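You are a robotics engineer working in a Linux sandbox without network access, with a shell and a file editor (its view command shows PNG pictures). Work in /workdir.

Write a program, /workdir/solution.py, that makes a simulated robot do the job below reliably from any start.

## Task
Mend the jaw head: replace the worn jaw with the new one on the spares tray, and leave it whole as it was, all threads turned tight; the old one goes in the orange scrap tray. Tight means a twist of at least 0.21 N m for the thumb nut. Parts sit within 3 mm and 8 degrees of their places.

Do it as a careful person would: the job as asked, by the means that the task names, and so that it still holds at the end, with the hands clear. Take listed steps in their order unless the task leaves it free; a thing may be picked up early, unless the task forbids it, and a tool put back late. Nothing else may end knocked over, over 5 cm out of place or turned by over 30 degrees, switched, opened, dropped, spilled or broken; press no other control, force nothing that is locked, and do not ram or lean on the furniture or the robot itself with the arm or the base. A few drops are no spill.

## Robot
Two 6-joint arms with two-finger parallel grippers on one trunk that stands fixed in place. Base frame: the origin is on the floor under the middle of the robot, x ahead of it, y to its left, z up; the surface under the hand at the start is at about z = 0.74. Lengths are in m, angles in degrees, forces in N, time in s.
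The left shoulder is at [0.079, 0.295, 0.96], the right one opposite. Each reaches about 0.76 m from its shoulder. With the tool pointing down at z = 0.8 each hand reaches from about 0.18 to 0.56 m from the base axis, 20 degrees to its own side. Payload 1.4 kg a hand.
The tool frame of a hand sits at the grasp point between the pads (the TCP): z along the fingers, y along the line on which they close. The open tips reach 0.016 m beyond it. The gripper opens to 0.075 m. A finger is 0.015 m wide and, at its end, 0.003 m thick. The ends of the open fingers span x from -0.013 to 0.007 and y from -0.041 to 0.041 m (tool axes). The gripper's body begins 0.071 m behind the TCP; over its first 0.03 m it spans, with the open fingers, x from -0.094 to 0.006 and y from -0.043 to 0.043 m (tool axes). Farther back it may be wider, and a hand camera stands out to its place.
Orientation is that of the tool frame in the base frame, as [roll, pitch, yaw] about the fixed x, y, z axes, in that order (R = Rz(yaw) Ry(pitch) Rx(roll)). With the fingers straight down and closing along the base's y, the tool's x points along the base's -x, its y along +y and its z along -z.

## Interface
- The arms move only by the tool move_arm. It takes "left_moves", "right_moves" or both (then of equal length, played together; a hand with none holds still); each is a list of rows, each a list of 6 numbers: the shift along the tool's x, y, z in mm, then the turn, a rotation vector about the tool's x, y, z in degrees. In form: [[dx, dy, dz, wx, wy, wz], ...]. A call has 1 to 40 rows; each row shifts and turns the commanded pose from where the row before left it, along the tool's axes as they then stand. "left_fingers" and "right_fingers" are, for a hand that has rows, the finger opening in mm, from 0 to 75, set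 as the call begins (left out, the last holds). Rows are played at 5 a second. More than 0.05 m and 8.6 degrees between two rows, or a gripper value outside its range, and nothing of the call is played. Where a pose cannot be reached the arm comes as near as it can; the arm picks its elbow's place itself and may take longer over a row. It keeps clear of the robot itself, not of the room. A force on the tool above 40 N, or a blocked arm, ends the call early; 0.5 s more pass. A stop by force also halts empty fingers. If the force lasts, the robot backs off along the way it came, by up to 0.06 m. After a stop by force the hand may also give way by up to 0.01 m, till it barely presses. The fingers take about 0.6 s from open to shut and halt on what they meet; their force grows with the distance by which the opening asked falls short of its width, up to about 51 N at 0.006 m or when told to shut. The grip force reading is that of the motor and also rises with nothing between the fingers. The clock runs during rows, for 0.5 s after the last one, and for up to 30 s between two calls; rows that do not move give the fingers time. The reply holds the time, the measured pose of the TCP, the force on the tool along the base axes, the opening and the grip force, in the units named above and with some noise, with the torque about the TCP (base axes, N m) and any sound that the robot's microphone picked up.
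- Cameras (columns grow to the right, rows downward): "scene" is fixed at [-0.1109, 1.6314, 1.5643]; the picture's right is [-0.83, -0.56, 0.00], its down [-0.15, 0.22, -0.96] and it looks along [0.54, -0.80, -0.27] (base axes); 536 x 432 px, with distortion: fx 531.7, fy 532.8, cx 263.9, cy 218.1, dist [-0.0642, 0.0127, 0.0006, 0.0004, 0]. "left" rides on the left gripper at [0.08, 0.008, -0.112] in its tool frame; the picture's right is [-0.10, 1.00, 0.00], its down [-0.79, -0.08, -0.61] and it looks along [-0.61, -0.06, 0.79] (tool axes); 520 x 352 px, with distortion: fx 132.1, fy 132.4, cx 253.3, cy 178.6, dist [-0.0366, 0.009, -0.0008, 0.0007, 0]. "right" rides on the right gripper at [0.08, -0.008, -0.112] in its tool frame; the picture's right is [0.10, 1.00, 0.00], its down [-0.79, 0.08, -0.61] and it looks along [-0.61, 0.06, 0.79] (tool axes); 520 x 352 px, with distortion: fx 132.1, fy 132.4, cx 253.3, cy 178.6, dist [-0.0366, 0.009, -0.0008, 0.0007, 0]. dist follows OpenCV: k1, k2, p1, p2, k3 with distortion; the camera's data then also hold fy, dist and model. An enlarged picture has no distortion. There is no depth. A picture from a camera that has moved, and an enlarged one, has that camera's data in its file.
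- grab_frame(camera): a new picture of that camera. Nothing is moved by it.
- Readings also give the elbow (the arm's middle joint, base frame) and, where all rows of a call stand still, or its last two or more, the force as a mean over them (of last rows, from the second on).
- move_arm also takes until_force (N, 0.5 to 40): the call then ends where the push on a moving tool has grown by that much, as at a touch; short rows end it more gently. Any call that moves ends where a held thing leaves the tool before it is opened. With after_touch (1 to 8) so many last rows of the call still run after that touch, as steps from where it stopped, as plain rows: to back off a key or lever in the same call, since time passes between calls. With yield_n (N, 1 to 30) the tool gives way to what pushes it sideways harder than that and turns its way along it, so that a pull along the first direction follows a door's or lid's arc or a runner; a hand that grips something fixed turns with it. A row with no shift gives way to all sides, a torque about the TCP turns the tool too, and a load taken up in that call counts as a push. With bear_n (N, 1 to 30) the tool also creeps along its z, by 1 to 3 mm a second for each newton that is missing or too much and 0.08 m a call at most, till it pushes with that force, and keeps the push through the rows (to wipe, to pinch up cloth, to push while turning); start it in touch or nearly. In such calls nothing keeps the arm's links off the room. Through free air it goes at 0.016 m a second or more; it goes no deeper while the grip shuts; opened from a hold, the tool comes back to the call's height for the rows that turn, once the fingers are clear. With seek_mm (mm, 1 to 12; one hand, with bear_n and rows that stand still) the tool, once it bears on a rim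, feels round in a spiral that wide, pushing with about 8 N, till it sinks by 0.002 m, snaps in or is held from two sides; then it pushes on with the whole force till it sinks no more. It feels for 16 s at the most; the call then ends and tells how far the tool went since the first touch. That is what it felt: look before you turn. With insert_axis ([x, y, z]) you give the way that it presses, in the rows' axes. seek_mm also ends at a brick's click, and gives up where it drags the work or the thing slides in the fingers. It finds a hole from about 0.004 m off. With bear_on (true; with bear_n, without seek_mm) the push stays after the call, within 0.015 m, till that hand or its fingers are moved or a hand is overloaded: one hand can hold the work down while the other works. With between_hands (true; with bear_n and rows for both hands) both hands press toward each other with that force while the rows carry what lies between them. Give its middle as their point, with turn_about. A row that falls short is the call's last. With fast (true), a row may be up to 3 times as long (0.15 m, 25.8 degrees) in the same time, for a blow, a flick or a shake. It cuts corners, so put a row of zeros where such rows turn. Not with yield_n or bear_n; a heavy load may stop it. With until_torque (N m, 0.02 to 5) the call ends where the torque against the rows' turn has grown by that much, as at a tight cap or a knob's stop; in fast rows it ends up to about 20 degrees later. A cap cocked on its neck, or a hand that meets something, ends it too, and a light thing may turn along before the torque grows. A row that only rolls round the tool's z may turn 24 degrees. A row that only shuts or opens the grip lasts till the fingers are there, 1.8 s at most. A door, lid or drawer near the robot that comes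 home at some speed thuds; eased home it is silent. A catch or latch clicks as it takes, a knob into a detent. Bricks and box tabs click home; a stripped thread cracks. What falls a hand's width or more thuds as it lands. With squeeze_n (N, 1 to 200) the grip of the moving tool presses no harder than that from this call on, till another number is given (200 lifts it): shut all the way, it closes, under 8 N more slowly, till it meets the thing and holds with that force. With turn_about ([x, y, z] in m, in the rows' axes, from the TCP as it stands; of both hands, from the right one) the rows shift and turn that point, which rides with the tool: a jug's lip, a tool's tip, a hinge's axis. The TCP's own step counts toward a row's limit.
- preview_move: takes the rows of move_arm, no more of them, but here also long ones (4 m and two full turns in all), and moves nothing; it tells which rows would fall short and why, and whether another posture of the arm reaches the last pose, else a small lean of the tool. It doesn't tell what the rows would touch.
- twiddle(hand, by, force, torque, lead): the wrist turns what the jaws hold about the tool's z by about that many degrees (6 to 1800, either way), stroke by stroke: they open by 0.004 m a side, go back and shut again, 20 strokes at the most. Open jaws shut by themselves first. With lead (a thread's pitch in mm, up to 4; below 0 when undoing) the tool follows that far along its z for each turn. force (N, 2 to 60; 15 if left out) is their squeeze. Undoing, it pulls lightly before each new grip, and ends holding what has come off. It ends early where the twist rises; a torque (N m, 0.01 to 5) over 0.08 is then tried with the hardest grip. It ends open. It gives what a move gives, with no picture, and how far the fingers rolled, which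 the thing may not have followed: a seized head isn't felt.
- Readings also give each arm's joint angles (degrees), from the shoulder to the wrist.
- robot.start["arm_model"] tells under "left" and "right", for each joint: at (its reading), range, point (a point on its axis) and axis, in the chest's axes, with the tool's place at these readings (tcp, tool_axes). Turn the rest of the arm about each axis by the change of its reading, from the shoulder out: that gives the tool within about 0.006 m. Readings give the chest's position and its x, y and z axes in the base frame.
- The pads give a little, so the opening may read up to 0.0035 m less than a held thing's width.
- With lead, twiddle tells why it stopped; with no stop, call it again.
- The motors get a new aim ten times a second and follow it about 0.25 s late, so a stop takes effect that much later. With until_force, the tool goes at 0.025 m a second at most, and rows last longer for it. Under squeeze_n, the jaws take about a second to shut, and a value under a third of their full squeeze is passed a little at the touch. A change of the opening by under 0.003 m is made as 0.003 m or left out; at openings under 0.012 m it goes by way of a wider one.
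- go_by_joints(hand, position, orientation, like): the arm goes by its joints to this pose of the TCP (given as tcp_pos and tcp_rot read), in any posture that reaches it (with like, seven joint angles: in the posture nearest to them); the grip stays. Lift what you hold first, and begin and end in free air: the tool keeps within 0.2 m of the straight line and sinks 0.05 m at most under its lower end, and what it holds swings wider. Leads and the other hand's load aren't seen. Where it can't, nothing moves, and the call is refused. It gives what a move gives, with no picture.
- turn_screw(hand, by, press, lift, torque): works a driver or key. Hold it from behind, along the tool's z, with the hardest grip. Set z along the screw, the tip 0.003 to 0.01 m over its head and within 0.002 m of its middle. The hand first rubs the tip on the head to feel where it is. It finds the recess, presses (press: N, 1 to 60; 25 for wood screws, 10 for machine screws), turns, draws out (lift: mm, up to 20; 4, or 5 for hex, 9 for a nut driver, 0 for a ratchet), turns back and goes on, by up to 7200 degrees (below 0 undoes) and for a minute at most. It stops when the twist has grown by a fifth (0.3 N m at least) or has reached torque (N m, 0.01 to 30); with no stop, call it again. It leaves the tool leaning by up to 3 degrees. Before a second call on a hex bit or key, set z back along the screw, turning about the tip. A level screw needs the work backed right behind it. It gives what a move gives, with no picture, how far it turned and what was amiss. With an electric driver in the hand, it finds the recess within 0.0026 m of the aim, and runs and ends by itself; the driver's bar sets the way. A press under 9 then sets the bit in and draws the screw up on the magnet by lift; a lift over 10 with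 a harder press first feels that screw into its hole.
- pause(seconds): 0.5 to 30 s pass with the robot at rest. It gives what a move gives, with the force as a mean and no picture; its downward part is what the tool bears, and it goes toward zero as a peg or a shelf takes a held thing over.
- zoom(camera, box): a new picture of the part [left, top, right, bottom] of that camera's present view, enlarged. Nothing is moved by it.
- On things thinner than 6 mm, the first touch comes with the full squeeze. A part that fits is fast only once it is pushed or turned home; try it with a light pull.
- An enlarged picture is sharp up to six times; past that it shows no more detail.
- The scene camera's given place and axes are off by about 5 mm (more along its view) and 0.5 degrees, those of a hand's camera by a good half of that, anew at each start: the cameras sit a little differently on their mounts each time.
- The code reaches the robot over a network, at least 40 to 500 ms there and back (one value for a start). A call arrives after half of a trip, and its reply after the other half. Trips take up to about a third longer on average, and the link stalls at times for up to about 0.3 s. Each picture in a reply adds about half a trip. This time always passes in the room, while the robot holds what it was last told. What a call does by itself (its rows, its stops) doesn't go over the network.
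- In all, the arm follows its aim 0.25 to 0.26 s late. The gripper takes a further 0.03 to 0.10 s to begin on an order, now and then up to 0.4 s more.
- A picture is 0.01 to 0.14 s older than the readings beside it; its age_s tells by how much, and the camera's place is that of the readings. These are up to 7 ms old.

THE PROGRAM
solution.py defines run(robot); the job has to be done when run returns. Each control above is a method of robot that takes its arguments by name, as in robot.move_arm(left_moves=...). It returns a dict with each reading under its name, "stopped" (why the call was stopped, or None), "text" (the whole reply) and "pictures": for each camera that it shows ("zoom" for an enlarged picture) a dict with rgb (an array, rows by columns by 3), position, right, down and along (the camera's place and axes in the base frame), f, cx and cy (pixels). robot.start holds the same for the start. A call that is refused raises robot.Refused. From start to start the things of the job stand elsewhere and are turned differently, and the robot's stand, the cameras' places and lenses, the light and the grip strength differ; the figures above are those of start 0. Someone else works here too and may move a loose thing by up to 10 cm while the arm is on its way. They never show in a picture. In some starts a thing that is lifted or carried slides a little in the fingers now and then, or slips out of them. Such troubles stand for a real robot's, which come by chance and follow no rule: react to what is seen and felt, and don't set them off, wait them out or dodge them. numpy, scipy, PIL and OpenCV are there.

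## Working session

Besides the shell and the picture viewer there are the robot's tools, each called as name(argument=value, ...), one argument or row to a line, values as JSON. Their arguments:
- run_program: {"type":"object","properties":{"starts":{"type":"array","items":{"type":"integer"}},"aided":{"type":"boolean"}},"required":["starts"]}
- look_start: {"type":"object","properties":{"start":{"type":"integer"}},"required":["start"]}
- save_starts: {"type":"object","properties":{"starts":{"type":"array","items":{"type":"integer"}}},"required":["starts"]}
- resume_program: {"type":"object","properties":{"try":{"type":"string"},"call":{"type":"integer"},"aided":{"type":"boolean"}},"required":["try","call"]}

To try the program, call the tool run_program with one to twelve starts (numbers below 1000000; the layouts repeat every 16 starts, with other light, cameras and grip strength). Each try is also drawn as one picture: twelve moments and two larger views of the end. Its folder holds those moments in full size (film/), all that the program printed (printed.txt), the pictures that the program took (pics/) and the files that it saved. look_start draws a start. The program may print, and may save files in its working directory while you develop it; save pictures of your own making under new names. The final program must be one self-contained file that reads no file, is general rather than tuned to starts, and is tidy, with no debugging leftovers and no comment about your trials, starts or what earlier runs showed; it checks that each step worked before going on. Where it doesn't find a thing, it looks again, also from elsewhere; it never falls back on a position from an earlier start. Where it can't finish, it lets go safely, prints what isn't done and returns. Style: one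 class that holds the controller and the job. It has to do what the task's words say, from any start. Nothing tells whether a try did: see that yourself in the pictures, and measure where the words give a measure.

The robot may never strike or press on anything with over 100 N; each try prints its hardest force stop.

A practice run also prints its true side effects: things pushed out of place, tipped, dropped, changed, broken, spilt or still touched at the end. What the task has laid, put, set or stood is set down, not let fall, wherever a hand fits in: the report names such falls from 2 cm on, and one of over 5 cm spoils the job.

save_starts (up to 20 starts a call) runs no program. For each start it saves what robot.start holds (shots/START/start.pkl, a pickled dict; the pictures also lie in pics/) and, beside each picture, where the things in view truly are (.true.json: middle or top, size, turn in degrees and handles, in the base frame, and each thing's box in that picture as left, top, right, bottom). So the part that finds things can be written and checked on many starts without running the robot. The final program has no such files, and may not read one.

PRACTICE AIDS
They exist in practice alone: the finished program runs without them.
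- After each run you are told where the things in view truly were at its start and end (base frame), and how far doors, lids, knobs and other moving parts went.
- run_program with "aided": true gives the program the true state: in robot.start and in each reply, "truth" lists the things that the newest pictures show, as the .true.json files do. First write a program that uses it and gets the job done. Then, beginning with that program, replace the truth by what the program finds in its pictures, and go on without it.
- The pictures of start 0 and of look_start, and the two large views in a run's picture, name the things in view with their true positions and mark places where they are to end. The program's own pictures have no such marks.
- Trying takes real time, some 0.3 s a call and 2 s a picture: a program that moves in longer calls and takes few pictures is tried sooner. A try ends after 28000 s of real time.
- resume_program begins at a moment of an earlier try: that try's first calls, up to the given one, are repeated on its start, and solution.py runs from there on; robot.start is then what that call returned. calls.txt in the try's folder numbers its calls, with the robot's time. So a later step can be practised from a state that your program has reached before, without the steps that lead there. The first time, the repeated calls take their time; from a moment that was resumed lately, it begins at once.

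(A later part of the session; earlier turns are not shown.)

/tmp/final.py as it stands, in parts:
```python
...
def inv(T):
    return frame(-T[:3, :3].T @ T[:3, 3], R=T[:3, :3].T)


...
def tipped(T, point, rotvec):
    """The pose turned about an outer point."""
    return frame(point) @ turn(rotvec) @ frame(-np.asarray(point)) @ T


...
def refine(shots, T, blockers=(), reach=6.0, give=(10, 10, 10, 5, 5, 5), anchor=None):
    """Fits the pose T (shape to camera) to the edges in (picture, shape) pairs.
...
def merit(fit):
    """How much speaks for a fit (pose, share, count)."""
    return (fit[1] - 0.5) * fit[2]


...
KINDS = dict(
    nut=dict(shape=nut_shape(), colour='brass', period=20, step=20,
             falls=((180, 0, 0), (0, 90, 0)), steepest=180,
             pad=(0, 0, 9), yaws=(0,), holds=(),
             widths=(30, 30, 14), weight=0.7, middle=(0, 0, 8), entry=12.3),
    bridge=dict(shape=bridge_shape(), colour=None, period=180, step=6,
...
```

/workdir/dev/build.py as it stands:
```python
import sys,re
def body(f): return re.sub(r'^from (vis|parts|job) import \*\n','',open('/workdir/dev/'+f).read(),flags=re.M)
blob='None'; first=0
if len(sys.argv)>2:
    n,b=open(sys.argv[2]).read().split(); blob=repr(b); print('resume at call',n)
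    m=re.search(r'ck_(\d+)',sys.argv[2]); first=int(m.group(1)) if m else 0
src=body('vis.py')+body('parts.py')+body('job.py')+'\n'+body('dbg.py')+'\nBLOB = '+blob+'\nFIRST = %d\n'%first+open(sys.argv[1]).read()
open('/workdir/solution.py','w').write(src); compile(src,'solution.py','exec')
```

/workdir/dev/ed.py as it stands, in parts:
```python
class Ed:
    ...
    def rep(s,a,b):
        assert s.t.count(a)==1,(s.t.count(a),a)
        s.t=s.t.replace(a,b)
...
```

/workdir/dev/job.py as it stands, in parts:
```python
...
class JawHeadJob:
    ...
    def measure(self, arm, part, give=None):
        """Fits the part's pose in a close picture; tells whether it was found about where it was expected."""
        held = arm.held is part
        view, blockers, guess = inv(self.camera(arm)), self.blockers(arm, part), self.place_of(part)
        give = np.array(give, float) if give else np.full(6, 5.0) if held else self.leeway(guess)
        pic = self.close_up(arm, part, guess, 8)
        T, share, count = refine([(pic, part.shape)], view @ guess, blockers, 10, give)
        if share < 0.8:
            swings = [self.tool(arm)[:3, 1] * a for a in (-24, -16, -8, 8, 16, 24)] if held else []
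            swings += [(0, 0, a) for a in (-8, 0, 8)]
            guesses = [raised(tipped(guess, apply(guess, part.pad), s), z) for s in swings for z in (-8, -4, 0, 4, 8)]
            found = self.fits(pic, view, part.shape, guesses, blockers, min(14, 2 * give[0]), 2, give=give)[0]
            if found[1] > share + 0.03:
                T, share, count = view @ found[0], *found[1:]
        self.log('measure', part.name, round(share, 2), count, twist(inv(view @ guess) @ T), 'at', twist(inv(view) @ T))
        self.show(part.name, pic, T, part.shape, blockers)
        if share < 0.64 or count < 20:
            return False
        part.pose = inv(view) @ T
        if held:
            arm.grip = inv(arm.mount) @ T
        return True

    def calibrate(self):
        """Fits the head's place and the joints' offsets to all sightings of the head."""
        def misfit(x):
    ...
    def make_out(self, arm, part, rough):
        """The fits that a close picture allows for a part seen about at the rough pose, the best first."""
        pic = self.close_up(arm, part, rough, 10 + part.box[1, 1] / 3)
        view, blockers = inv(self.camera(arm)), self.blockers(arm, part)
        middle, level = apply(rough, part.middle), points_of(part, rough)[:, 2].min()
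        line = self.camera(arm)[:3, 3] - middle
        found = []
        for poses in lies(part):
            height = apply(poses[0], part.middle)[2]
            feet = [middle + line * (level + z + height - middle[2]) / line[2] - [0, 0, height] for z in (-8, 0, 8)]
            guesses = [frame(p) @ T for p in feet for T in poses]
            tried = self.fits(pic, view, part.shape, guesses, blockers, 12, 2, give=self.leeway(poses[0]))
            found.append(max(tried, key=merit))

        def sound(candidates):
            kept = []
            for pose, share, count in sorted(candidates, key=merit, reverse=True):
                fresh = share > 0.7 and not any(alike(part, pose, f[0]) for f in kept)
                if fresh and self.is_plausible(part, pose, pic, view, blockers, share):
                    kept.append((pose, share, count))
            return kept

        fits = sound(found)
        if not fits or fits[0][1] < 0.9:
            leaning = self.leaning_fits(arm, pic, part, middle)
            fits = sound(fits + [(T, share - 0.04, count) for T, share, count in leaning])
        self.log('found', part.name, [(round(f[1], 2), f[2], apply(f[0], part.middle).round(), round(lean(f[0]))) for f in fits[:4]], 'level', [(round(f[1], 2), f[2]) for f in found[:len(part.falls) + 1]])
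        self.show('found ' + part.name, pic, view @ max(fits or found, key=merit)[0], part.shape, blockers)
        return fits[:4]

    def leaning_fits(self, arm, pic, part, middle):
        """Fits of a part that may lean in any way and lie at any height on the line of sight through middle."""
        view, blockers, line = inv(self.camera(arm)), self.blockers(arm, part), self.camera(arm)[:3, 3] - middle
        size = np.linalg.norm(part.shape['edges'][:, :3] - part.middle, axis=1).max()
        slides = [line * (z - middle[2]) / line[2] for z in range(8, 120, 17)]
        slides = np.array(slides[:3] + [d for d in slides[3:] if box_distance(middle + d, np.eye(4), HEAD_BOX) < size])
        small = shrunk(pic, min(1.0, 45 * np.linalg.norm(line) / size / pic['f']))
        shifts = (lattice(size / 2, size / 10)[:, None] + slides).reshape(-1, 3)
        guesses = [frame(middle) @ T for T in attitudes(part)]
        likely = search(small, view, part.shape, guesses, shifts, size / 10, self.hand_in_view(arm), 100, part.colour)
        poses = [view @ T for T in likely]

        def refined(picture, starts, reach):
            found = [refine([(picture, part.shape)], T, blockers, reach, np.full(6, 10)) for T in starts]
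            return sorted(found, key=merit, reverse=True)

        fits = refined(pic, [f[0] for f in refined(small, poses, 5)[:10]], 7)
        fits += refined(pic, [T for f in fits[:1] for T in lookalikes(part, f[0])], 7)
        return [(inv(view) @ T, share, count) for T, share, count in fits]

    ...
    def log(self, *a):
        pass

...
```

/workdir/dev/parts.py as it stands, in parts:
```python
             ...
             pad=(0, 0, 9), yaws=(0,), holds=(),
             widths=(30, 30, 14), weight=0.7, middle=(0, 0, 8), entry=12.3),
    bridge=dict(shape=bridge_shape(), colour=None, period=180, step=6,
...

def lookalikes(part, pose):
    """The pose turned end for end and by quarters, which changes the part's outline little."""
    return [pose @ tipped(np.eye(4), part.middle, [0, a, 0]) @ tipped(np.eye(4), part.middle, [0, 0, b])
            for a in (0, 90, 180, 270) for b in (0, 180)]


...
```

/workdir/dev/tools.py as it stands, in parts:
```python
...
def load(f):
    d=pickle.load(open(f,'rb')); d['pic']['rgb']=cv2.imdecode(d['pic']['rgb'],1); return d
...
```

```bash
cd /workdir; cat dev/vis.py
```

```text
"""Mends the jaw head: takes it apart, swaps the worn jaw for the spare one, rebuilds it and scraps the old jaw.

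The hand cameras fit edge models of the parts. Looks at the head also give the errors of each arm and of its camera.
A part that has been moved or has slipped out of the fingers is searched for and taken up again.
"""
from functools import lru_cache, partial
from itertools import islice
from types import SimpleNamespace

import cv2
import numpy as np
from scipy.optimize import least_squares
from scipy.spatial import ConvexHull
from scipy.spatial.transform import Rotation


# ---------------------------------------------------------------- rigid motions (4 x 4, mm)

def frame(p=(0, 0, 0), yaw=0.0, R=None):
    """The pose at p that is turned by yaw about z, or else as the matrix R says."""
    c, s = np.cos(np.radians(yaw)), np.sin(np.radians(yaw))
    T = np.array([[c, -s, 0, p[0]], [s, c, 0, p[1]], [0, 0, 1, p[2]], [0, 0, 0, 1]], float)
    if R is not None:
        T[:3, :3] = R
    return T


def turn(rotvec):
    return frame(R=cv2.Rodrigues(np.radians(np.array(rotvec, float)))[0])


def inv(T):
    return frame(-T[:3, :3].T @ T[:3, 3], R=T[:3, :3].T)


def apply(T, points):
    return np.asarray(points, float) @ T[:3, :3].T + T[:3, 3]


def twist(T):
    """Shift (mm) and rotation vector (degrees) of T."""
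    return np.r_[T[:3, 3], Rotation.from_matrix(T[:3, :3]).as_rotvec(degrees=True)]


def untwist(v):
    return frame(v[:3]) @ turn(v[3:])


def raised(T, height):
    return frame([0, 0, height]) @ T


def heading(T):
    return np.degrees(np.arctan2(T[1, 0], T[0, 0]))


def lean(T):
    """The angle between the pose's z and the vertical."""
    return np.degrees(np.arccos(np.clip(T[2, 2], -1, 1)))


def tipped(T, point, rotvec):
    """The pose turned about an outer point."""
    return frame(point) @ turn(rotvec) @ frame(-np.asarray(point)) @ T


def levelled(T, middle):
    """The pose turned about its point middle so that its steepest axis is plumb."""
    k = np.abs(T[2, :3]).argmax()
    swing = np.cross(T[:3, k] * np.sign(T[2, k]), [0, 0, 1])
    size = np.linalg.norm(swing) + 1e-12
    return tipped(T, apply(T, middle), swing / size * np.degrees(np.arcsin(size)))


def unit(v):
    return v / np.linalg.norm(v)


def wrap(angle, period=360.0):
    return (angle + period / 2) % period - period / 2


# ---------------------------------------------------------------- shapes

def rect(x0, x1, y0, y1):
    return np.array([[x0, y0], [x1, y0], [x1, y1], [x0, y1]], float)


def ngon(x, y, r, n=16):
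    a = np.arange(n) * 2 * np.pi / n
    return np.c_[x + r * np.cos(a), y + r * np.sin(a)]


def segment(a, b, n=None, step=3.0):
    """Edge samples (point, tangent) along a straight edge."""
    a, b = np.array(a, float), np.array(b, float)
    length = np.linalg.norm(b - a)
    n = n or max(2, int(length / step))
    return np.c_[a + np.outer((np.arange(n) + .5) / n, b - a), np.tile((b - a) / length, (n, 1))]


def loop(poly, z, n=None, step=3.0):
    """Edge samples round a level polygon."""
    return np.vstack([segment([*a, z], [*b, z], n, step) for a, b in zip(poly, np.roll(poly, -1, 0))])


def uprights(poly, z0, z1, n=3):
    """Edge samples up the corners of a prism."""
    return np.vstack([segment([*a, z0], [*a, z1], n) for a in poly])


def circle(x, y, r, z, n=24):
    """Edge samples round a level circle."""
    a = (np.arange(n) + .5) * 2 * np.pi / n
    c, s, o = np.cos(a), np.sin(a), np.zeros(n)
    return np.c_[x + r * c, y + r * s, z + o, -s, c, o]


def prism(poly, z0, z1):
    """Half spaces (normal, offset) of an upright convex prism."""
    d = np.roll(poly, -1, 0) - poly
    n = np.c_[d[:, 1], -d[:, 0]] / np.linalg.norm(d, axis=1)[:, None]
    return np.vstack([np.c_[n, np.zeros(len(n)), (n * poly).sum(1)], [0, 0, 1, z1], [0, 0, -1, -z0]])


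def shape(edges=(), rods=(), solids=()):
    """Sharp edges, upright cylinders (x, y, r, z0, z1) and the convex solids that hide things."""
    solids = list(solids) + [prism(ngon(x, y, r), z0, z1) for x, y, r, z0, z1 in rods]
    return dict(edges=np.vstack(edges) if len(edges) else np.zeros((0, 6)), rods=list(rods), solids=solids)


def moved_solids(solids, T):
    return [np.c_[s[:, :3] @ T[:3, :3].T, s[:, 3] + s[:, :3] @ T[:3, :3].T @ T[:3, 3]] for s in solids]


def merge(*placed):
    """One shape out of (shape, upright pose) pairs."""
    edges, rods, solids = [], [], []
    for s, T in placed:
        edges.append(np.c_[apply(T, s['edges'][:, :3]), s['edges'][:, 3:] @ T[:3, :3].T])
        rods += [(*apply(T, [x, y, 0])[:2], r, z0 + T[2, 3], z1 + T[2, 3]) for x, y, r, z0, z1 in s['rods']]
        solids += moved_solids(s['solids'], T)
    return dict(edges=np.vstack(edges), rods=rods, solids=solids)


def outline(s, eye, n=5):
    """The shape's edge samples, with the cylinders' flanks as seen from eye."""
    rows = [s['edges']]
    for x, y, r, z0, z1 in s['rods']:
        d = eye[:2] - [x, y]
        half = np.arccos(min(1.0, r / np.linalg.norm(d)))
        for a in np.arctan2(d[1], d[0]) + np.array([half, -half]):
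            u, v = x + r * np.cos(a), y + r * np.sin(a)
            rows.append(segment([u, v, z0], [u, v, z1], n))
    return np.vstack(rows)


def hidden(points, eye, solids, slack=0.35):
    """Which points have one of the solids between them and the eye."""
    if not solids or not len(points):
        return np.zeros(len(points), bool)
    planes = np.vstack(solids).astype(np.float32)
    first = np.cumsum([0] + [len(s) for s in solids[:-1]])
    room = planes[:, 3] - np.float32(slack) - points.astype(np.float32) @ planes[:, :3].T
    rate = (eye - points).astype(np.float32) @ planes[:, :3].T
    rate[np.abs(rate) < 1e-6] = 1e-6
    t = room / rate
    enter = np.maximum.reduceat(np.where(rate < 0, t, 0), first, axis=1)
    leave = np.minimum.reduceat(np.where(rate > 0, t, 1), first, axis=1)
    return (np.minimum(leave, 1) > np.maximum(enter, 0)).any(1)


def any_within(points, solids):
    return any((points @ s[:, :3].T < s[:, 3]).all(1).any() for s in solids)


def prism_corners(poly, z0, z1):
    return np.array([[x, y, z] for x, y in poly for z in (z0, z1)], float)


def box_of(s):
    """The lowest and the highest corner of a shape that stands on z = 0."""
    return np.array([[*s['edges'][:, :2].min(0), 0], s['edges'][:, :3].max(0)])


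def box_distance(points, pose, box):
    local = apply(inv(pose), points)
    return np.linalg.norm(local - np.clip(local, *box), axis=-1)


def lattice(radius, step):
    """Level shifts on a square grid within the radius."""
    ticks = np.arange(-(radius // step), radius // step + 1) * step
    return np.array([(x, y, 0) for x in ticks for y in ticks if np.hypot(x, y) <= radius + 1e-6], float)


# ---------------------------------------------------------------- pictures

def camera_pose(pic):
    R = Rotation.from_matrix(np.c_[pic['right'], pic['down'], pic['along']]).as_matrix()
    return frame(np.array(pic['position']) * 1000, R=R)


def pixels(pic, P):
    """Pixels of points that are given in the camera's frame."""
    z = np.maximum(P[..., 2], 1e-3)
    x, y = P[..., 0] / z, P[..., 1] / z
    if pic.get('dist') is not None:
        k1, k2, p1, p2, k3 = pic['dist']
        r2 = np.minimum(x * x + y * y, 9.0)
        g = 1 + r2 * (k1 + r2 * (k2 + r2 * k3))
        x, y = x * g + 2 * p1 * x * y + p2 * (r2 + 2 * x * x), y * g + p1 * (r2 + 2 * y * y) + 2 * p2 * x * y
    return np.stack([pic['cx'] + pic['f'] * x, pic['cy'] + pic.get('fy', pic['f']) * y], -1)


def inside(pic, uv, margin=3):
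    h, w = pic['rgb'].shape[:2]
    return (uv[..., 0] > margin) & (uv[..., 0] < w - 1 - margin) & (uv[..., 1] > margin) & (uv[..., 1] < h - 1 - margin)


def tones(pic):
    """Brightness and two colour differences, on a scale on which dark edges count too."""
    if 'tones' not in pic:
        r, g, b = cv2.split(np.log(cv2.GaussianBlur(pic['rgb'].astype(np.float32), (0, 0), 0.7) + 25))
        pic['tones'] = cv2.merge([(r + 2 * g + b) / 4, r - g, 0.7 * (g - b)])
        pic['grain'] = 0.008 + 1.2 * np.percentile(np.linalg.norm(np.diff(pic['tones'], axis=1), axis=2), 50)
    return pic['tones']


def sample(image, uv):
    uv = uv.astype(np.float32)
    return cv2.remap(image, uv[..., 0], uv[..., 1], cv2.INTER_LINEAR, borderMode=cv2.BORDER_REPLICATE)


def project_edges(pic, T, edges):
    """Pixels, unit normals and camera-frame points of edge samples; T leads into the camera's frame."""
    P = apply(T, edges[:, :3])
    uv = pixels(pic, P)
    t = pixels(pic, P + 0.1 * edges[:, 3:] @ T[:3, :3].T) - uv
    t /= np.linalg.norm(t, axis=1)[:, None] + 1e-12
    return uv, np.c_[t[:, 1], -t[:, 0]], P


def edge_pull(pic, uv, normal, sigma):
    """For each sample: the way along its normal to the edge nearby (pixels), and how clear that edge is (0..1)."""
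    step = 0.5 if sigma < 2 else 1.0
    reach = int(np.ceil((2.5 * sigma + 1.5) / step))
    s = np.arange(-reach, reach + 1) * step
    along = np.c_[-normal[:, 1], normal[:, 0]]
    line = uv[:, None] + normal[:, None] * s[None, :, None]
    profile = sum(sample(tones(pic), line + k * along[:, None]) for k in (-3, -1.5, 0, 1.5, 3)) / 5
    slope = np.linalg.norm(profile[:, 2:] - profile[:, :-2], axis=2) / (2 * step)
    a, b, c = slope[:, :-2], slope[:, 1:-1], slope[:, 2:]
    place = s[2:-2] + step * np.clip((a - c) / np.minimum(2 * (a - 2 * b + c), -1e-9), -.5, .5)
    peaks = ((b >= a) & (b > c)) * b ** 4 / (b ** 4 + pic['grain'] ** 4)
    weight = peaks * np.sqrt(b / 0.06) * np.exp(-0.5 * (place / sigma) ** 2)
    total = weight.sum(1)
    return (weight * place).sum(1) / (total + 1e-9), total / (total + 0.25)


def seen_edges(pic, T, s, blockers=()):
    """The shape's edge samples that are in plain view; blockers are solids in the camera's frame."""
    eye = inv(T)[:3, 3]
    edges = outline(s, eye)
    P = apply(T, edges[:, :3])
    sight = edges[:, :3] - eye
    endwise = np.abs((sight * edges[:, 3:]).sum(1)) > 0.97 * np.linalg.norm(sight, axis=1)
    edges = edges[(P[:, 2] > 15) & inside(pic, pixels(pic, P), 5) & ~endwise]
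    edges = edges[~hidden(edges[:, :3], eye, s['solids'])]
    return edges[~hidden(apply(T, edges[:, :3]), np.zeros(3), list(blockers))]


def refine(shots, T, blockers=(), reach=6.0, give=(10, 10, 10, 5, 5, 5), anchor=None):
    """Fits the pose T (shape to camera) to the edges in (picture, shape) pairs.

    reach: how far to look for an edge at first (pixels).
    give: how far (mm, degrees, in the shape's axes) the pose may be expected to lie from the anchor.
    Returns the pose, the share of the samples that lie on an edge, and their number."""
    anchor = T if anchor is None else anchor
    prior = np.diag(1 / np.array(give, float) ** 2)
    nudges = [untwist(0.01 * d) for d in np.eye(6)]
    sigmas = [*np.geomspace(reach, 1, int(np.ceil(3 * np.log(reach))) + 1), 1.0]
    for k, sigma in enumerate(sigmas):
        if k % 3 == 0 or k == len(sigmas) - 1:
            visible = [(pic, seen_edges(pic, T, s, blockers)) for pic, s in shots]
            visible = [(pic, edges) for pic, edges in visible if len(edges)]
            if not visible:
                return T, 0.0, 0
        for _ in range(2):
            rows, pulls = [], []
            for pic, edges in visible:
                uv, normal, _ = project_edges(pic, T, edges)
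                pulls.append(edge_pull(pic, uv, normal, sigma))
                shifted = [pixels(pic, apply(T @ d, edges[:, :3])) - uv for d in nudges]
                rows.append(np.stack([(shift * normal).sum(1) * 100 for shift in shifted], 1))
            J, (pull, clear) = np.vstack(rows), np.hstack(pulls)
            w = clear / (1 + (pull / sigma) ** 2) / (2 * sigma) ** 2
            off = twist(inv(anchor) @ T)
            T = T @ untwist(np.linalg.solve(J.T @ (J * w[:, None]) + prior, J.T @ (w * pull) - prior @ off))
    return T, float(np.mean((clear > 0.3) & (np.abs(pull) < 1.2))), len(pull)


def merit(fit):
    """How much speaks for a fit (pose, share, count)."""
    return (fit[1] - 0.5) * fit[2]


def quality(fit):
    """A fit's share, discounted where it rests on few samples."""
    return fit[1] * fit[2] / (fit[2] + 15)


def edge_maps(pic, spread):
    """For eight directions of the normal: how near each pixel lies to a clear edge of that direction (0..1)."""
    t = cv2.GaussianBlur(tones(pic), (0, 0), 0.8)
    gx, gy = cv2.Sobel(t, -1, 1, 0) / 8, cv2.Sobel(t, -1, 0, 1) / 8
    c, s, power = (gx * gx - gy * gy).sum(2), (2 * gx * gy).sum(2), (gx * gx + gy * gy).sum(2)
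    norm = np.hypot(c, s) + 1e-12
    strength = power / (power + (1.5 * pic['grain']) ** 2)
    disc = cv2.getStructuringElement(cv2.MORPH_ELLIPSE, (2 * spread + 1,) * 2)
    maps = []
    for a in np.arange(8) * np.pi / 4:
        match = np.maximum(0, (c * np.cos(a) + s * np.sin(a)) / norm) ** 3 * strength
        maps.append(cv2.GaussianBlur(cv2.dilate(match.astype(np.float32), disc), (0, 0), 0.7 * spread))
    maps = np.array(maps)
    return maps - 0.5 * maps.mean(0)


def shrunk(pic, scale):
    rgb = cv2.resize(pic['rgb'], None, fx=scale, fy=scale, interpolation=cv2.INTER_AREA)
    return dict(rgb=rgb, f=pic['f'] * scale, cx=(pic['cx'] + .5) * scale - .5, cy=(pic['cy'] + .5) * scale - .5)


def search(pic, view, s, guesses, shifts, step, blockers, keep, colour):
    """Shifts each guessed pose (world) about; gives the poses whose edges match best.

    view leads from the world into the camera's frame. With a colour, only edges at that colour count."""
    depth = max(40.0, (view @ guesses[0])[2, 3])
    spread = int(np.clip(round(0.4 * step * pic['f'] / depth), 1, 6))
    maps = edge_maps(pic, spread)
    if colour:
        maps *= cv2.dilate(colours(pic)[colour].astype(np.uint8), np.ones((2 * spread + 5,) * 2))
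    h, w = maps.shape[1:]
    found = []
    for guess in guesses:
        edges = seen_edges(pic, view @ guess, s, blockers)
        if len(edges) < 20:
            continue
        _, normal, P = project_edges(pic, view @ guess, edges[::max(1, len(edges) // 200)])
        way = np.round(np.arctan2(normal[:, 1], normal[:, 0]) * 8 / np.pi).astype(int) % 8
        uv = pixels(pic, P + (shifts @ view[:3, :3].T)[:, None])
        u, v = np.clip(uv[..., 0] + .5, 0, w - 1).astype(int), np.clip(uv[..., 1] + .5, 0, h - 1).astype(int)
        score = (maps[way, v, u] * inside(pic, uv)).mean(1)
        found += [(score[i], frame(shifts[i]) @ guess) for i in np.argsort(-score)[:12]]
    best = []
    for _, T in sorted(found, key=lambda f: -f[0])[:600 + 20 * keep]:
        gaps = [twist(inv(B) @ T) for B in best]
        if all(np.linalg.norm(g[:3]) > 2.1 * step or np.linalg.norm(g[3:]) > 25 for g in gaps):
            best.append(T)
            if len(best) == keep:
                break
    return best


def colours(pic):
    """Masks of the colours that matter here, judged against the grey of the table."""
    if 'colours' not in pic:
        r, g, b = cv2.split(np.log(cv2.GaussianBlur(pic['rgb'].astype(np.float32), (0, 0), 0.8) + 6))
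        warm, yellow = r - g, g - b
        grey = (np.abs(warm) < 0.2) & (np.abs(yellow) < 0.25)
        if grey.mean() > 0.1:
            warm, yellow = warm - np.median(warm[grey]), yellow - np.median(yellow[grey])
        pic['colours'] = dict(reddish=warm > 0.35,
                              red=(warm > 0.35) & (yellow < 0.55 * warm),
                              orange=(warm > 0.55) & (yellow > 0.55 * warm) & (yellow < 1.8 * warm),
                              brass=(yellow > 0.4) & (warm > 0.05) & (warm < 0.62 * yellow),
                              green=(warm < -0.3) & (yellow > 0.1))
    return pic['colours']


def plain(pic):
    """Mask of the pixels that are smooth and nearly grey, as the bare table is."""
    t = cv2.GaussianBlur(tones(pic), (0, 0), 1.0)
    slope = np.hypot(cv2.Sobel(t, -1, 1, 0), cv2.Sobel(t, -1, 0, 1)).max(2) / 8
    return (slope < 0.022) & ~np.any(list(colours(pic).values()), axis=0)


def plan_view(pic, camera, image, middle, half, cell, z):
    """The image as seen from above on the plane at height z, and which cells the picture covers."""
    ticks = np.arange(-half, half + cell / 2, cell)
    grid = np.stack(np.broadcast_arrays(middle[0] + ticks[:, None], middle[1] + ticks[None, :], float(z)), -1)
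    P = apply(inv(camera), grid)
    uv = pixels(pic, P)
    seen = inside(pic, uv, 1) & (P[..., 2] > 0.3 * np.linalg.norm(P, axis=-1))
    return sample(image.astype(np.float32), uv), seen, grid


def patches(pic, camera, colour, middle, half, heights, cell, join):
    """The patches of a colour that show at all these heights: pose (x along the longer side), sides and area (mm2)."""
    views = [plan_view(pic, camera, colours(pic)[colour], middle, half, cell, z) for z in heights]
    mask = np.all([(image > 0.5) & seen for image, seen, _ in views], axis=0)
    count, labels = cv2.connectedComponents(cv2.dilate(mask.astype(np.uint8), np.ones((int(join / cell) | 1,) * 2)))
    for k in range(1, count):
        cells = views[0][2][(labels == k) & mask][:, :2].astype(np.float32)
        (x, y), sides, angle = cv2.minAreaRect(cells)
        pose = frame([x, y, 0], angle + 90 * (sides[1] > sides[0]))
        yield pose, np.sort(sides)[::-1] + cell / 2, len(cells) * cell ** 2


# ---------------------------------------------------------------- kinematics

def forward(arm, q):
    """Tool pose in the base frame for six joint angles, and its Jacobian (per degree)."""
    T, axes, points = np.eye(4), [], []
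    for axis, point, angle in zip(arm.axes, arm.points, q - arm.rest):
        axes.append(T[:3, :3] @ axis)
        points.append(apply(T, point))
        step = turn(axis * angle)
        step[:3, 3] = point - step[:3, :3] @ point
        T = T @ step
    T = T @ arm.tcp
    axes = np.array(axes)
    return T, np.vstack([np.radians(np.cross(axes, T[:3, 3] - np.array(points))).T, axes.T])


def difference(A, B):
    """Shift and turn (about the pose's own point, in the outer axes) that lead from pose B to pose A."""
    return np.r_[A[:3, 3] - B[:3, 3], twist(frame(R=A[:3, :3] @ B[:3, :3].T))[3:]]


def nudged(T, d):
    """The pose changed by a difference."""
    return frame(T[:3, 3] + d[:3], R=turn(d[3:])[:3, :3] @ T[:3, :3])


def inverse(arm, T, q, low=-np.inf, high=np.inf):
    """Joint angles near q and within the bounds for a tool pose, and by how much (mm) they miss it."""
    q, scale = np.clip(np.array(q, float), low, high), np.array([1, 1, 1, 3, 3, 3])
    for _ in range(25):
        now, J = forward(arm, q)
        error, J = difference(T, now) * scale, J * scale[:, None]
        if np.linalg.norm(error) < 0.02:
            return q, 0.0
        for _ in range(2):
            step = np.linalg.solve(J.T @ J + 0.01 * np.eye(6), J.T @ error)
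            J = J * ~((q <= low) & (step < 0) | (q >= high) & (step > 0))
        if np.abs(step).max() < 1e-3:
            break
        q = np.clip(q + step * min(1, 25 / np.abs(step).max()), low, high)
    return q, np.linalg.norm(error)


def halved(arm, start, end):
    """The joint angles end, after as many in between as keep each step within what one row may do."""
    step = twist(inv(forward(arm, start)[0]) @ forward(arm, end)[0])
    if np.linalg.norm(step[:3]) < 48 and np.linalg.norm(step[3:]) < 8.5:
        return [end]
    return halved(arm, start, (start + end) / 2) + halved(arm, (start + end) / 2, end)


def pointing(point, yaw, tilt, pad=(1, 0, 10)):
    """Tool pose with the pads at the point, the camera behind as seen along yaw, and the fingers tilted forward."""
    return frame(point, yaw) @ turn([0, -tilt, 0]) @ frame(R=np.diag([-1., 1, -1])) @ frame(-np.array(pad, float))


def bearing(T):
    """The yaw of a tool pose, as pointing takes it."""
    return np.degrees(np.arctan2(-T[0, 1], T[1, 1]))


def tilt_of(T):
    """The tilt of a tool pose, as pointing takes it."""
    z = frame(yaw=-bearing(T))[:3, :3] @ T[:3, 2]
    return np.degrees(np.arctan2(z[0], -z[2]))
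```

View /tmp/s.png

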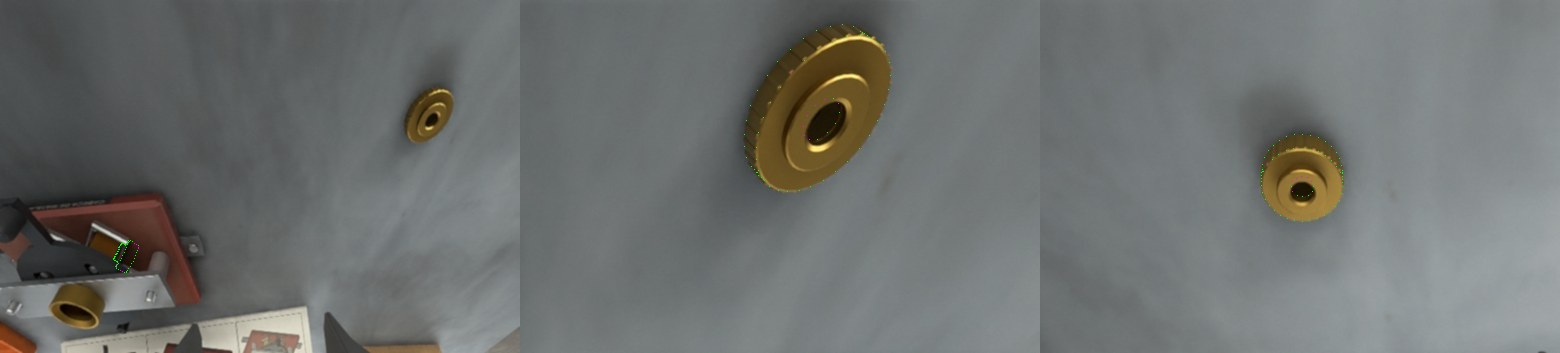

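```bash
cd /workdir; cat dev/dbg.py dev/tools.py dev/fallsim.py dev/again.py dev/full.py dev/final.py dev/ed.py
```

```text
import base64, pickle, sys, time, traceback, zlib
from PIL import Image
np.set_printoptions(precision=2, suppress=True, linewidth=200)
class Counted:
    def __init__(s, robot, n=0): s._r = robot; s.n = n; s.truth = {}
    def __getattr__(s, k):
        a = getattr(s._r, k)
        if callable(a) and k != 'Refused':
            def f(**kw):
                s.n += 1; r = a(**kw)
                if r.get('truth'): s.truth = r['truth']
                return r
            return f
        return a
class Dbg(JawHeadJob):
    n = 0; keep = True
    def __init__(self, robot, blob=None):
        if blob is None:
            super().__init__(Counted(robot))
        else:
            n, d = pickle.loads(zlib.decompress(base64.b64decode(blob)))
            self.__dict__.update(d); self.robot = Counted(robot, n)
            for p in self.parts:
                p.__dict__.update(KINDS[p.kind]); p.box = box_of(p.shape); p.__dict__.setdefault('dropped', False)
                if p is self.worn: p.colour = None
            for a in self.arms: a.__dict__.setdefault('shut', False); a.limits = np.array([[-147, -87, 22, -87, 3, -117], [172, 117, 140, 87, 177, 117.]]).T
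            for t in (self.spares, self.scrap): t.shape = self.make_tray('', '', *(2 * t.box[1, :2]), t.box[1, 2]).shape
        self.t0 = time.time()
    def checkpoint(self, tag):
        saved = [(a.lens, a.finger_shots) for a in self.arms]
        for a in self.arms:
            a.lens = {k: (np.zeros_like(v) if k == 'rgb' else v) for k, v in a.lens.items() if k not in ('tones', 'colours', 'truth')}; a.finger_shots = []
        d = {k: v for k, v in self.__dict__.items() if k != 'robot'}
        for p in self.parts: p.shape = None
        d['reading'] = {k: v for k, v in self.reading.items() if k not in ('pictures', 'truth')}
        open('ck_%s.txt' % tag.replace(' ', '_'), 'w').write('%d %s' % (self.robot.n, base64.b64encode(zlib.compress(pickle.dumps((self.robot.n, d)))).decode()))
        for a, s in zip(self.arms, saved): a.lens, a.finger_shots = s
        for p in self.parts: p.shape = KINDS[p.kind]['shape']
        self.log('CHECKPOINT', tag, 'call', self.robot.n, 'real', int(time.time() - self.t0))
    def log(self, *a):
        with open('log.txt', 'a') as f:
            print('%6.1f' % self.reading['clock'], *[round(float(x), 2) if isinstance(x, (float, np.floating)) else x for x in a], file=f)
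    def show(self, tag, pic, T, s, blockers=()):
        img = pic['rgb'].copy(); E = seen_edges(pic, T, s, blockers)
        if len(E):
            uv, nn, P = project_edges(pic, T, E); pull, c = edge_pull(pic, uv, nn, 1.0)
            for (u, v), ok in zip(uv, (c > .3) & (abs(pull) < 1.2)): img[int(v + .5), int(u + .5)] = (0, 255, 0) if ok else (255, 0, 255)
        Dbg.n += 1; name = 'd%03d_%s' % (Dbg.n, tag.replace(' ', '_'))
        Image.fromarray(img).save(name + '.jpg', quality=88)
        if Dbg.keep:
            pickle.dump(dict(pic={k: (v if k != 'rgb' else cv2.imencode('.png', v)[1]) for k, v in pic.items() if k not in ('tones', 'colours')}, T=T, blockers=[b.astype(np.float32) for b in blockers],
                             cams={a.side: self.camera(a) for a in self.arms}, mounts={a.side: a.mount for a in self.arms}, truth=self.robot.truth), open(name + '.pkl', 'wb'))
        self.log('   pic', name)
    def state(self, arm, tag=''):
        r = self.reading; h = arm.side
        self.log(tag, 'tool', self.tool(arm)[:3, 3], 'lag', difference(self.tool(arm), self.aim(arm)), 'F', r[h + '_ft_force'], 'T', r[h + '_ft_torque'], 'gap', self.gap(arm), r[h + '_finger_force'], *self.extra())
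    def extra(self):
        return [l for l in self.reading['text'].split('\n') if not l.startswith(('clock', 'left_', 'right_', 'chest', 'head pan', 'left joints allow', 'right joints allow', 'stops so far'))]
    def run(self, first=0):
        steps = self.steps()
        def wrapped(k, f):
            def g(): self.step_number = k; f(); self.checkpoint(str(k + 1))
            return g
        listed = [(n, wrapped(k, f)) for k, (n, f) in enumerate(steps)]
        self.log('FIRST', first)
        for k, (name, step) in list(enumerate(listed))[first:]:
            self.log('STEP', k, name); self.step_number = k
            if not self.carry_out(name, step):
                self.carry_out('clear the hand', self.regroup, 2); self.carry_out('let go', self.unhand, 1)
                print('Not done:', name); return
        print('The jaw head is mended.')
    def traced(self, error):
        self.troubles = getattr(self, 'troubles', 0) + 1
        if self.troubles < 9: self.checkpoint('%dt%d' % (self.step_number, self.troubles))
        if not isinstance(error, RuntimeError): self.log('TROUBLE crash', traceback.format_exc()[-700:])
    def noted(self, arm):
        if self.extra(): self.state(arm, 'NOTE')
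def guarded(f):
    def run(robot):
        try: f(robot)
        except Exception: print(traceback.format_exc()[-900:])
    return run
import pickle, sys
sys.path.insert(0,'/workdir/dev')
from job import *
from PIL import Image, ImageDraw
np.set_printoptions(precision=2, suppress=True, linewidth=200)
def load(f):
    d=pickle.load(open(f,'rb')); d['pic']['rgb']=cv2.imdecode(d['pic']['rgb'],1); return d
def plan(d,z,half,cell=0.2,mid=(0,0),yaw=0,gamma=0.6,T=None):
    cam=inv(frame(yaw=yaw))@inv(d['T'] if T is None else T)
    img,seen,grid=plan_view(d['pic'],cam,d['pic']['rgb'],mid,half,cell,z)
    img=(255*(img/255)**gamma*seen[...,None]).astype(np.uint8)   # rows = x, cols = y
    im=Image.fromarray(np.ascontiguousarray(img.transpose(1,0,2)[::-1])); dr=ImageDraw.Draw(im,'RGBA'); n=im.size[0]
    for v in range(-200,201,5):
        u=(v-mid[0]+half)/cell; w=n-1-(v-mid[1]+half)/cell; a=110 if v%10==0 else 40
        dr.line([(u,0),(u,n)],fill=(0,255,255,a)); dr.line([(0,w),(n,w)],fill=(0,255,255,a))
        if v%10==0: dr.text((u+2,2),str(v),fill=(255,255,0,255)); dr.text((2,w),str(v),fill=(255,255,0,255))
    return im
def overlay(pic,T,s,blockers=(),scale=2,gamma=0.7):
    img=cv2.resize((255*(pic['rgb']/255.)**gamma).astype(np.uint8),None,fx=scale,fy=scale,interpolation=cv2.INTER_CUBIC); E=seen_edges(pic,T,s,blockers)
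    if len(E):
        uv,nn,P=project_edges(pic,T,E); pull,c=edge_pull(pic,uv,nn,1.0)
        for (u,v),ok in zip(uv,(c>.3)&(abs(pull)<1.2)): cv2.circle(img,(int((u+.5)*scale),int((v+.5)*scale)),1,(0,255,0) if ok else (255,0,255),-1)
    return Image.fromarray(img)
def sheet(ims,cols,out='/tmp/s.png'):
    w=max(i.size[0] for i in ims); h=max(i.size[1] for i in ims); S=Image.new('RGB',(w*cols,h*((len(ims)+cols-1)//cols)))
    for k,i in enumerate(ims): S.paste(i,((k%cols)*w,(k//cols)*h))
    S.save(out)
import sys; sys.path.insert(0,'/workdir/dev')
from plansim import *
rng=np.random.default_rng(int(sys.argv[2])); 
for trial in range(int(sys.argv[3])):
    j=restore(sys.argv[1]); kind=rng.choice(['nut','nut','jaw','jaw','bridge'])
    if kind=='nut' and rng.random()<.5: part=j.nuts[0]; part.seated=False
    else:
        strip(j,True); part={'nut':j.nuts[1],'jaw':j.new,'bridge':j.bridge}[kind]; j.worn.pose=raised(j.scrap.pose,4)
    L=lies(part); k=rng.integers(0,len(L))
    while True:
        p=np.r_[rng.uniform(-280,150),rng.uniform(-280,280),0]; T=frame(p,rng.uniform(0,360))@L[k][0]; P=points_of(part,T)
        if apply(j.head,p)[0]>230 and min(box_distance(P,*b).min() for b in [(np.eye(4),HEAD_BOX*[.7,.85,1])]+[(t.pose,t.box) for t in j.things_but(part) if not getattr(t,'seated',0)])>2: break
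    part.pose=T; t=time.time()
    try: r=fetch(j,part,*j.homing(part),quiet=len(sys.argv)<5)
    except RuntimeError as e: r='FAIL %s lean %d at %s'%(e,lean(part.pose),part.pose[:2,3].round())
    print(kind,k,p[:2].round(),'base',apply(j.head,p)[:2].round(),'relays',r,'t',round(time.time()-t,1),flush=True)
@guarded
def run(robot):
    job = Dbg(robot, BLOB); job.troubles = 0; job.step_number = FIRST
    job.carry_out('regroup', job.regroup, 2); job.run(FIRST)
@guarded
def run(robot):
    Dbg(robot, BLOB).run(FIRST)
"""strips the debug hooks and joins the sources into the final solution.py"""
import ast, re, sys
HOOKS=('log','show','state','noted','traced','checkpoint')
def body(f): return re.sub(r'^from (vis|parts|job) import \*\n','',open('/workdir/dev/'+f).read(),flags=re.M)
src=body('vis.py')+'\n\n'+body('parts.py')+'\n\n'+body('job.py')
lines=src.split('\n'); drop=set()
for n in ast.walk(ast.parse(src)):
    hook=isinstance(n,ast.Expr) and isinstance(n.value,ast.Call) and isinstance(n.value.func,ast.Attribute) and n.value.func.attr in HOOKS and getattr(n.value.func.value,'id','')=='self'
    if hook or isinstance(n,ast.FunctionDef) and n.name in HOOKS: drop|=set(range(n.lineno-1,n.end_lineno))
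src='\n'.join(l for i,l in enumerate(lines) if i not in drop).rstrip()+'\n\n\ndef run(robot):\n    JawHeadJob(robot).run()\n'
src=re.sub(r'\n{4,}','\n\n\n',src)
out=sys.argv[1] if len(sys.argv)>1 else '/workdir/solution.py'
open(out,'w').write(src); tree=ast.parse(src)
# lint
names=[n.id for n in ast.walk(tree) if isinstance(n,ast.Name) and isinstance(n.ctx,ast.Load)]+[n.attr for n in ast.walk(tree) if isinstance(n,ast.Attribute)]
for n in ast.walk(tree):
    if isinstance(n,ast.FunctionDef):
        if n.name not in names and n.name not in('__init__',): print('unused def',n.name)
        loads={m.id for m in ast.walk(n) if isinstance(m,ast.Name) and isinstance(m.ctx,ast.Load)}
        for m in ast.walk(n):
            if isinstance(m,ast.Name) and isinstance(m.ctx,ast.Store) and m.id not in loads and m.id!='_': print('unused local',n.name,m.id)
        for a in n.args.args:
            if a.arg not in loads and a.arg!='self': print('unused arg',n.name,a.arg)
for n in tree.body:
    if isinstance(n,ast.Assign):
        for m in ast.walk(n.targets[0]):
            if isinstance(m,ast.Name) and m.id not in names: print('unused const',m.id)
L=src.split('\n'); print(len(L),'lines; over 130:',sum(len(l)>130 for l in L),'over 120:',sum(len(l)>120 for l in L),'max',max(map(len,L)))
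class Ed:
    def __init__(s,f): s.f='/workdir/dev/'+f; s.t=open(s.f).read()
    def rep(s,a,b):
        assert s.t.count(a)==1,(s.t.count(a),a)
        s.t=s.t.replace(a,b)
    def between(s,a,b,new):
        i=s.t.index(a); k=s.t.index(b,i); s.t=s.t[:i]+new+s.t[k:]
    def __enter__(s): return s
    def __exit__(s,e,*a):
        if e is None: open(s.f,'w').write(s.t)
```

```bash
cd /workdir; cat > /tmp/flip.py <<'EOF'
import sys, glob; sys.path.insert(0,'/workdir/dev')
from tools import *
nut=SimpleNamespace(**KINDS['nut']); nut.middle=(0,0,9)
def test(f):
    d=load(f); pic,T,b=d['pic'],d['T'],d['blockers']
    a=refine([(pic,nut.shape)],T,b,5,(6,6,6,2,2,2))
    out=[(round(a[1],2),a[2],round(merit(a)))]
    for reach in (5,7,10):
        F=T@tipped(np.eye(4),nut.middle,[0,180,0])
        r=refine([(pic,nut.shape)],F,b,reach,(6,6,6,2,2,2)); out.append((round(r[1],2),r[2],round(merit(r))))
    return out
for f in sys.argv[1:]: print(f[5:],test(f))
EOF
python3 /tmp/flip.py runs/025_start56/d054*.pkl runs/025_start56/d055*.pkl $(ls runs/026_start56/*left_thumb_nut.pkl | head -9)  $(ls runs/026_start56/*left_thumb_nut.pkl | tail -32 | head -24)
```

```text
025_start56/d054_found_left_thumb_nut.pkl [(0.9, 71, 28), (0.9, 109, 44), (0.89, 109, 42), (0.88, 109, 42)]
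025_start56/d055_confirm_left_thumb_nut.pkl [(0.89, 72, 28), (0.94, 109, 48), (0.94, 109, 48), (0.94, 109, 48)]
026_start56/d101_left_thumb_nut.pkl [(0.81, 72, 22), (0.85, 110, 38), (0.85, 110, 38), (0.85, 110, 39)]
026_start56/d102_left_thumb_nut.pkl [(0.85, 72, 25), (0.85, 110, 38), (0.84, 110, 37), (0.85, 110, 38)]
026_start56/d103_left_thumb_nut.pkl [(0.83, 72, 24), (0.85, 110, 38), (0.84, 110, 37), (0.84, 110, 37)]
026_start56/d104_left_thumb_nut.pkl [(0.83, 72, 24), (0.84, 110, 37), (0.84, 110, 37), (0.85, 110, 38)]
026_start56/d105_left_thumb_nut.pkl [(0.85, 72, 25), (0.85, 110, 38), (0.84, 110, 37), (0.84, 110, 37)]
026_start56/d107_left_thumb_nut.pkl [(0.92, 48, 20), (0.8, 88, 26), (0.81, 88, 27), (0.8, 88, 26)]
026_start56/d109_left_thumb_nut.pkl [(0.9, 48, 19), (0.83, 88, 29), (0.83, 88, 29), (0.83, 88, 29)]
026_start56/d111_left_thumb_nut.pkl [(0.88, 48, 18), (0.81, 88, 27), (0.81, 88, 27), (0.81, 88, 27)]
026_start56/d113_left_thumb_nut.pkl [(0.92, 48, 20), (0.81, 88, 27), (0.82, 88, 28), (0.82, 88, 28)]
026_start56/d165_left_thumb_nut.pkl [(0.75, 71, 18), (0.82, 108, 35), (0.83, 108, 36), (0.82, 108, 35)]
026_start56/d166_left_thumb_nut.pkl [(0.86, 72, 26), (0.84, 110, 37), (0.84, 110, 37), (0.85, 110, 38)]
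026_start56/d168_search_left_thumb_nut.pkl [(0.93, 110, 47), (0.93, 72, 31), (0.96, 72, 33), (0.94, 72, 32)]
026_start56/d169_found_left_thumb_nut.pkl [(0.95, 110, 50), (0.82, 72, 23), (0.82, 72, 23), (0.82, 72, 23)]
026_start56/d170_confirm_left_thumb_nut.pkl [(0.93, 110, 47), (0.88, 72, 27), (0.86, 72, 26), (0.86, 72, 26)]
026_start56/d171_left_thumb_nut.pkl [(0.82, 105, 34), (0.77, 78, 21), (0.78, 78, 22), (0.78, 78, 22)]
026_start56/d172_left_thumb_nut.pkl [(0.83, 96, 32), (0.66, 90, 14), (0.61, 90, 10), (0.6, 90, 9)]
026_start56/d173_left_thumb_nut.pkl [(0.83, 84, 28), (0.62, 79, 9), (0.62, 79, 9), (0.61, 79, 9)]
026_start56/d175_search_left_thumb_nut.pkl [(0.97, 96, 45), (0.75, 91, 22), (0.75, 91, 22), (0.75, 91, 22)]
026_start56/d176_found_left_thumb_nut.pkl [(0.93, 96, 41), (0.76, 90, 23), (0.76, 90, 23), (0.76, 90, 23)]
026_start56/d177_confirm_left_thumb_nut.pkl [(0.96, 90, 41), (0.62, 103, 12), (0.62, 103, 12), (0.63, 103, 14)]
026_start56/d178_left_thumb_nut.pkl [(0.68, 80, 14), (0.62, 93, 12), (0.62, 93, 12), (0.62, 94, 11)]
026_start56/d179_left_thumb_nut.pkl [(0.72, 83, 18), (0.49, 89, -1), (0.51, 88, 1), (0.48, 88, -2)]
026_start56/d180_left_thumb_nut.pkl [(0.8, 66, 20), (0.78, 78, 22), (0.76, 80, 21), (0.76, 80, 21)]
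026_start56/d182_search_left_thumb_nut.pkl [(0.93, 72, 31), (0.55, 110, 5), (0.55, 110, 6), (0.55, 110, 5)]
026_start56/d183_found_left_thumb_nut.pkl [(0.96, 72, 33), (0.55, 110, 5), (0.55, 110, 5), (0.55, 110, 5)]
026_start56/d184_confirm_left_thumb_nut.pkl [(0.96, 72, 33), (0.57, 110, 8), (0.56, 110, 7), (0.56, 110, 7)]
026_start56/d185_left_thumb_nut.pkl [(0.92, 71, 30), (0.51, 109, 2), (0.51, 109, 2), (0.52, 109, 2)]
026_start56/d186_left_thumb_nut.pkl [(0.87, 71, 26), (0.53, 108, 3), (0.51, 108, 1), (0.52, 108, 2)]
026_start56/d188_left_thumb_nut.pkl [(0.86, 49, 17), (0.49, 83, -1), (0.52, 83, 2), (0.49, 83, -1)]
026_start56/d190_left_thumb_nut.pkl [(0.92, 48, 20), (0.54, 83, 3), (0.55, 83, 5), (0.55, 83, 5)]
026_start56/d192_left_thumb_nut.pkl [(0.9, 49, 20), (0.49, 83, -1), (0.47, 83, -2), (0.48, 83, -2)]
026_start56/d194_left_thumb_nut.pkl [(1.0, 48, 24), (0.53, 83, 3), (0.53, 83, 3), (0.53, 83, 3)]
026_start56/d196_left_thumb_nut.pkl [(0.89, 72, 28), (0.55, 110, 5), (0.55, 110, 6), (0.55, 110, 6)]
```

```bash
cd /workdir/dev; cp job.py job_026.py; python3 - <<'EOF'
from ed import Ed
with Ed('parts.py') as e:
    e.rep("weight=0.7, middle=(0, 0, 8)", "weight=0.7, middle=(0, 0, 9)")
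    e.rep('''    """The pose turned end for end and by quarters, which changes the part's outline little."""
    return [pose @ tipped(np.eye(4), part.middle, [0, a, 0]) @ tipped(np.eye(4), part.middle, [0, 0, b])
            for a in (0, 90, 180, 270) for b in (0, 180)]
''', '''    """The pose turned end for end and by quarters, which changes the part's outline little."""
    return [spun(part, spun(part, pose, [0, a, 0]), [0, 0, b]) for a in (0, 90, 180, 270) for b in (0, 180)]
''')
    e.rep('''def lookalikes(part, pose):''', '''def spun(part, pose, rotvec):
    """The pose turned about the part's middle and its own axes."""
    return pose @ tipped(np.eye(4), part.middle, rotvec)


def lookalikes(part, pose):''')
with Ed('job.py') as e:
    e.rep('''        if share < 0.64 or count < 20:
            return False
        part.pose = inv(view) @ T
''', '''        if share < 0.64 or count < 20:
            return False
        if part.kind == 'nut' and not (held or part.seated):
            flipped = refine([(pic, part.shape)], spun(part, T, [0, 180, 0]), blockers, 6, give)
            self.log('flipped', flipped[1:])
            if merit(flipped) > merit((T, share, count)) + 6:
                return False
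        part.pose = inv(view) @ T
''')
    e.rep('''            fits = sound(fits + [(T, share - 0.04, count) for T, share, count in leaning])
''', '''            fits = sound(fits + [(T, share - 0.04, count) for T, share, count in leaning])
        twins = [refine([(pic, part.shape)], view @ T, blockers, 7, (8, 8, 8, 2, 2, 2))
                 for f in fits[:1] for T in lookalikes(part, f[0])[1:]]
        fits = sound(fits + [(inv(view) @ T, share - 0.02, count) for T, share, count in twins])
''')
    e.rep('''        fits = refined(pic, [f[0] for f in refined(small, poses, 5)[:10]], 7)
        fits += refined(pic, [T for f in fits[:1] for T in lookalikes(part, f[0])], 7)
''', '''        fits = refined(pic, [f[0] for f in refined(small, poses, 5)[:10]], 7)
        fits += refined(pic, [T for f in fits[:1] for T in lookalikes(part, f[0])], 7)
''')
EOF
cd ..; python3 dev/build.py dev/again.py runs/025_start56/ck_3t1.txt
```

```text
resume at call 277
```

resume_program(
  try="025_start56",
  call=277,
  aided=true,
)

```text
start 56: the program ran to its end; ended at 2614 s after 794 calls; force stops 0; side effects: none; picture: runs/027_start56/film.png
truly, at the start (base frame, m): jaw middle [0.504, 0.151, 0.781], turned 135.0 degrees; jaw middle [0.493, -0.149, 0.765], turned -10.0 degrees; cam ring middle [0.508, 0.13, 0.812], turned -90.0 degrees; funnel bridge middle [0.525, 0.13, 0.82], turned -90.0 degrees; thumb nut middle [0.525, 0.2, 0.82], turned -90.0 degrees; thumb nut middle [0.525, 0.06, 0.82], turned -90.0 degrees; orange scrap tray top [0.64, -0.17, 0.744], turned -90.0 degrees; spares tray middle [0.497, -0.149, 0.748], turned -100.0 degrees
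truly, at the end (base frame, m): jaw middle [0.546, 0.109, 0.781], turned -45.0 degrees; jaw middle [0.547, 0.151, 0.781], turned 45.0 degrees; jaw middle [0.504, 0.151, 0.781], turned 135.0 degrees; jaw middle [0.504, 0.108, 0.781], turned -135.0 degrees; cam ring middle [0.508, 0.13, 0.812], turned -90.0 degrees; funnel bridge middle [0.526, 0.13, 0.82], turned -90.0 degrees; thumb nut middle [0.525, 0.2, 0.82], turned -113.0 degrees; thumb nut middle [0.525, 0.06, 0.82], turned -10.0 degrees; worn jaw middle [0.636, -0.172, 0.765], turned -167.0 degrees; orange scrap tray top [0.64, -0.17, 0.744], turned -90.0 degrees; spares tray middle [0.496, -0.155, 0.748], turned -102.0 degrees
Trying to put the new jaw in: the new jaw slipped out of the fingers.
Trying to put the new jaw in: the new jaw cannot be carried from where it lies.
The right thumb nut is tight at 0.42 N m.
The left thumb nut is tight at 0.35 N m.
The right thumb nut is tight at 0.40 N m.
The jaw head is mended.
```

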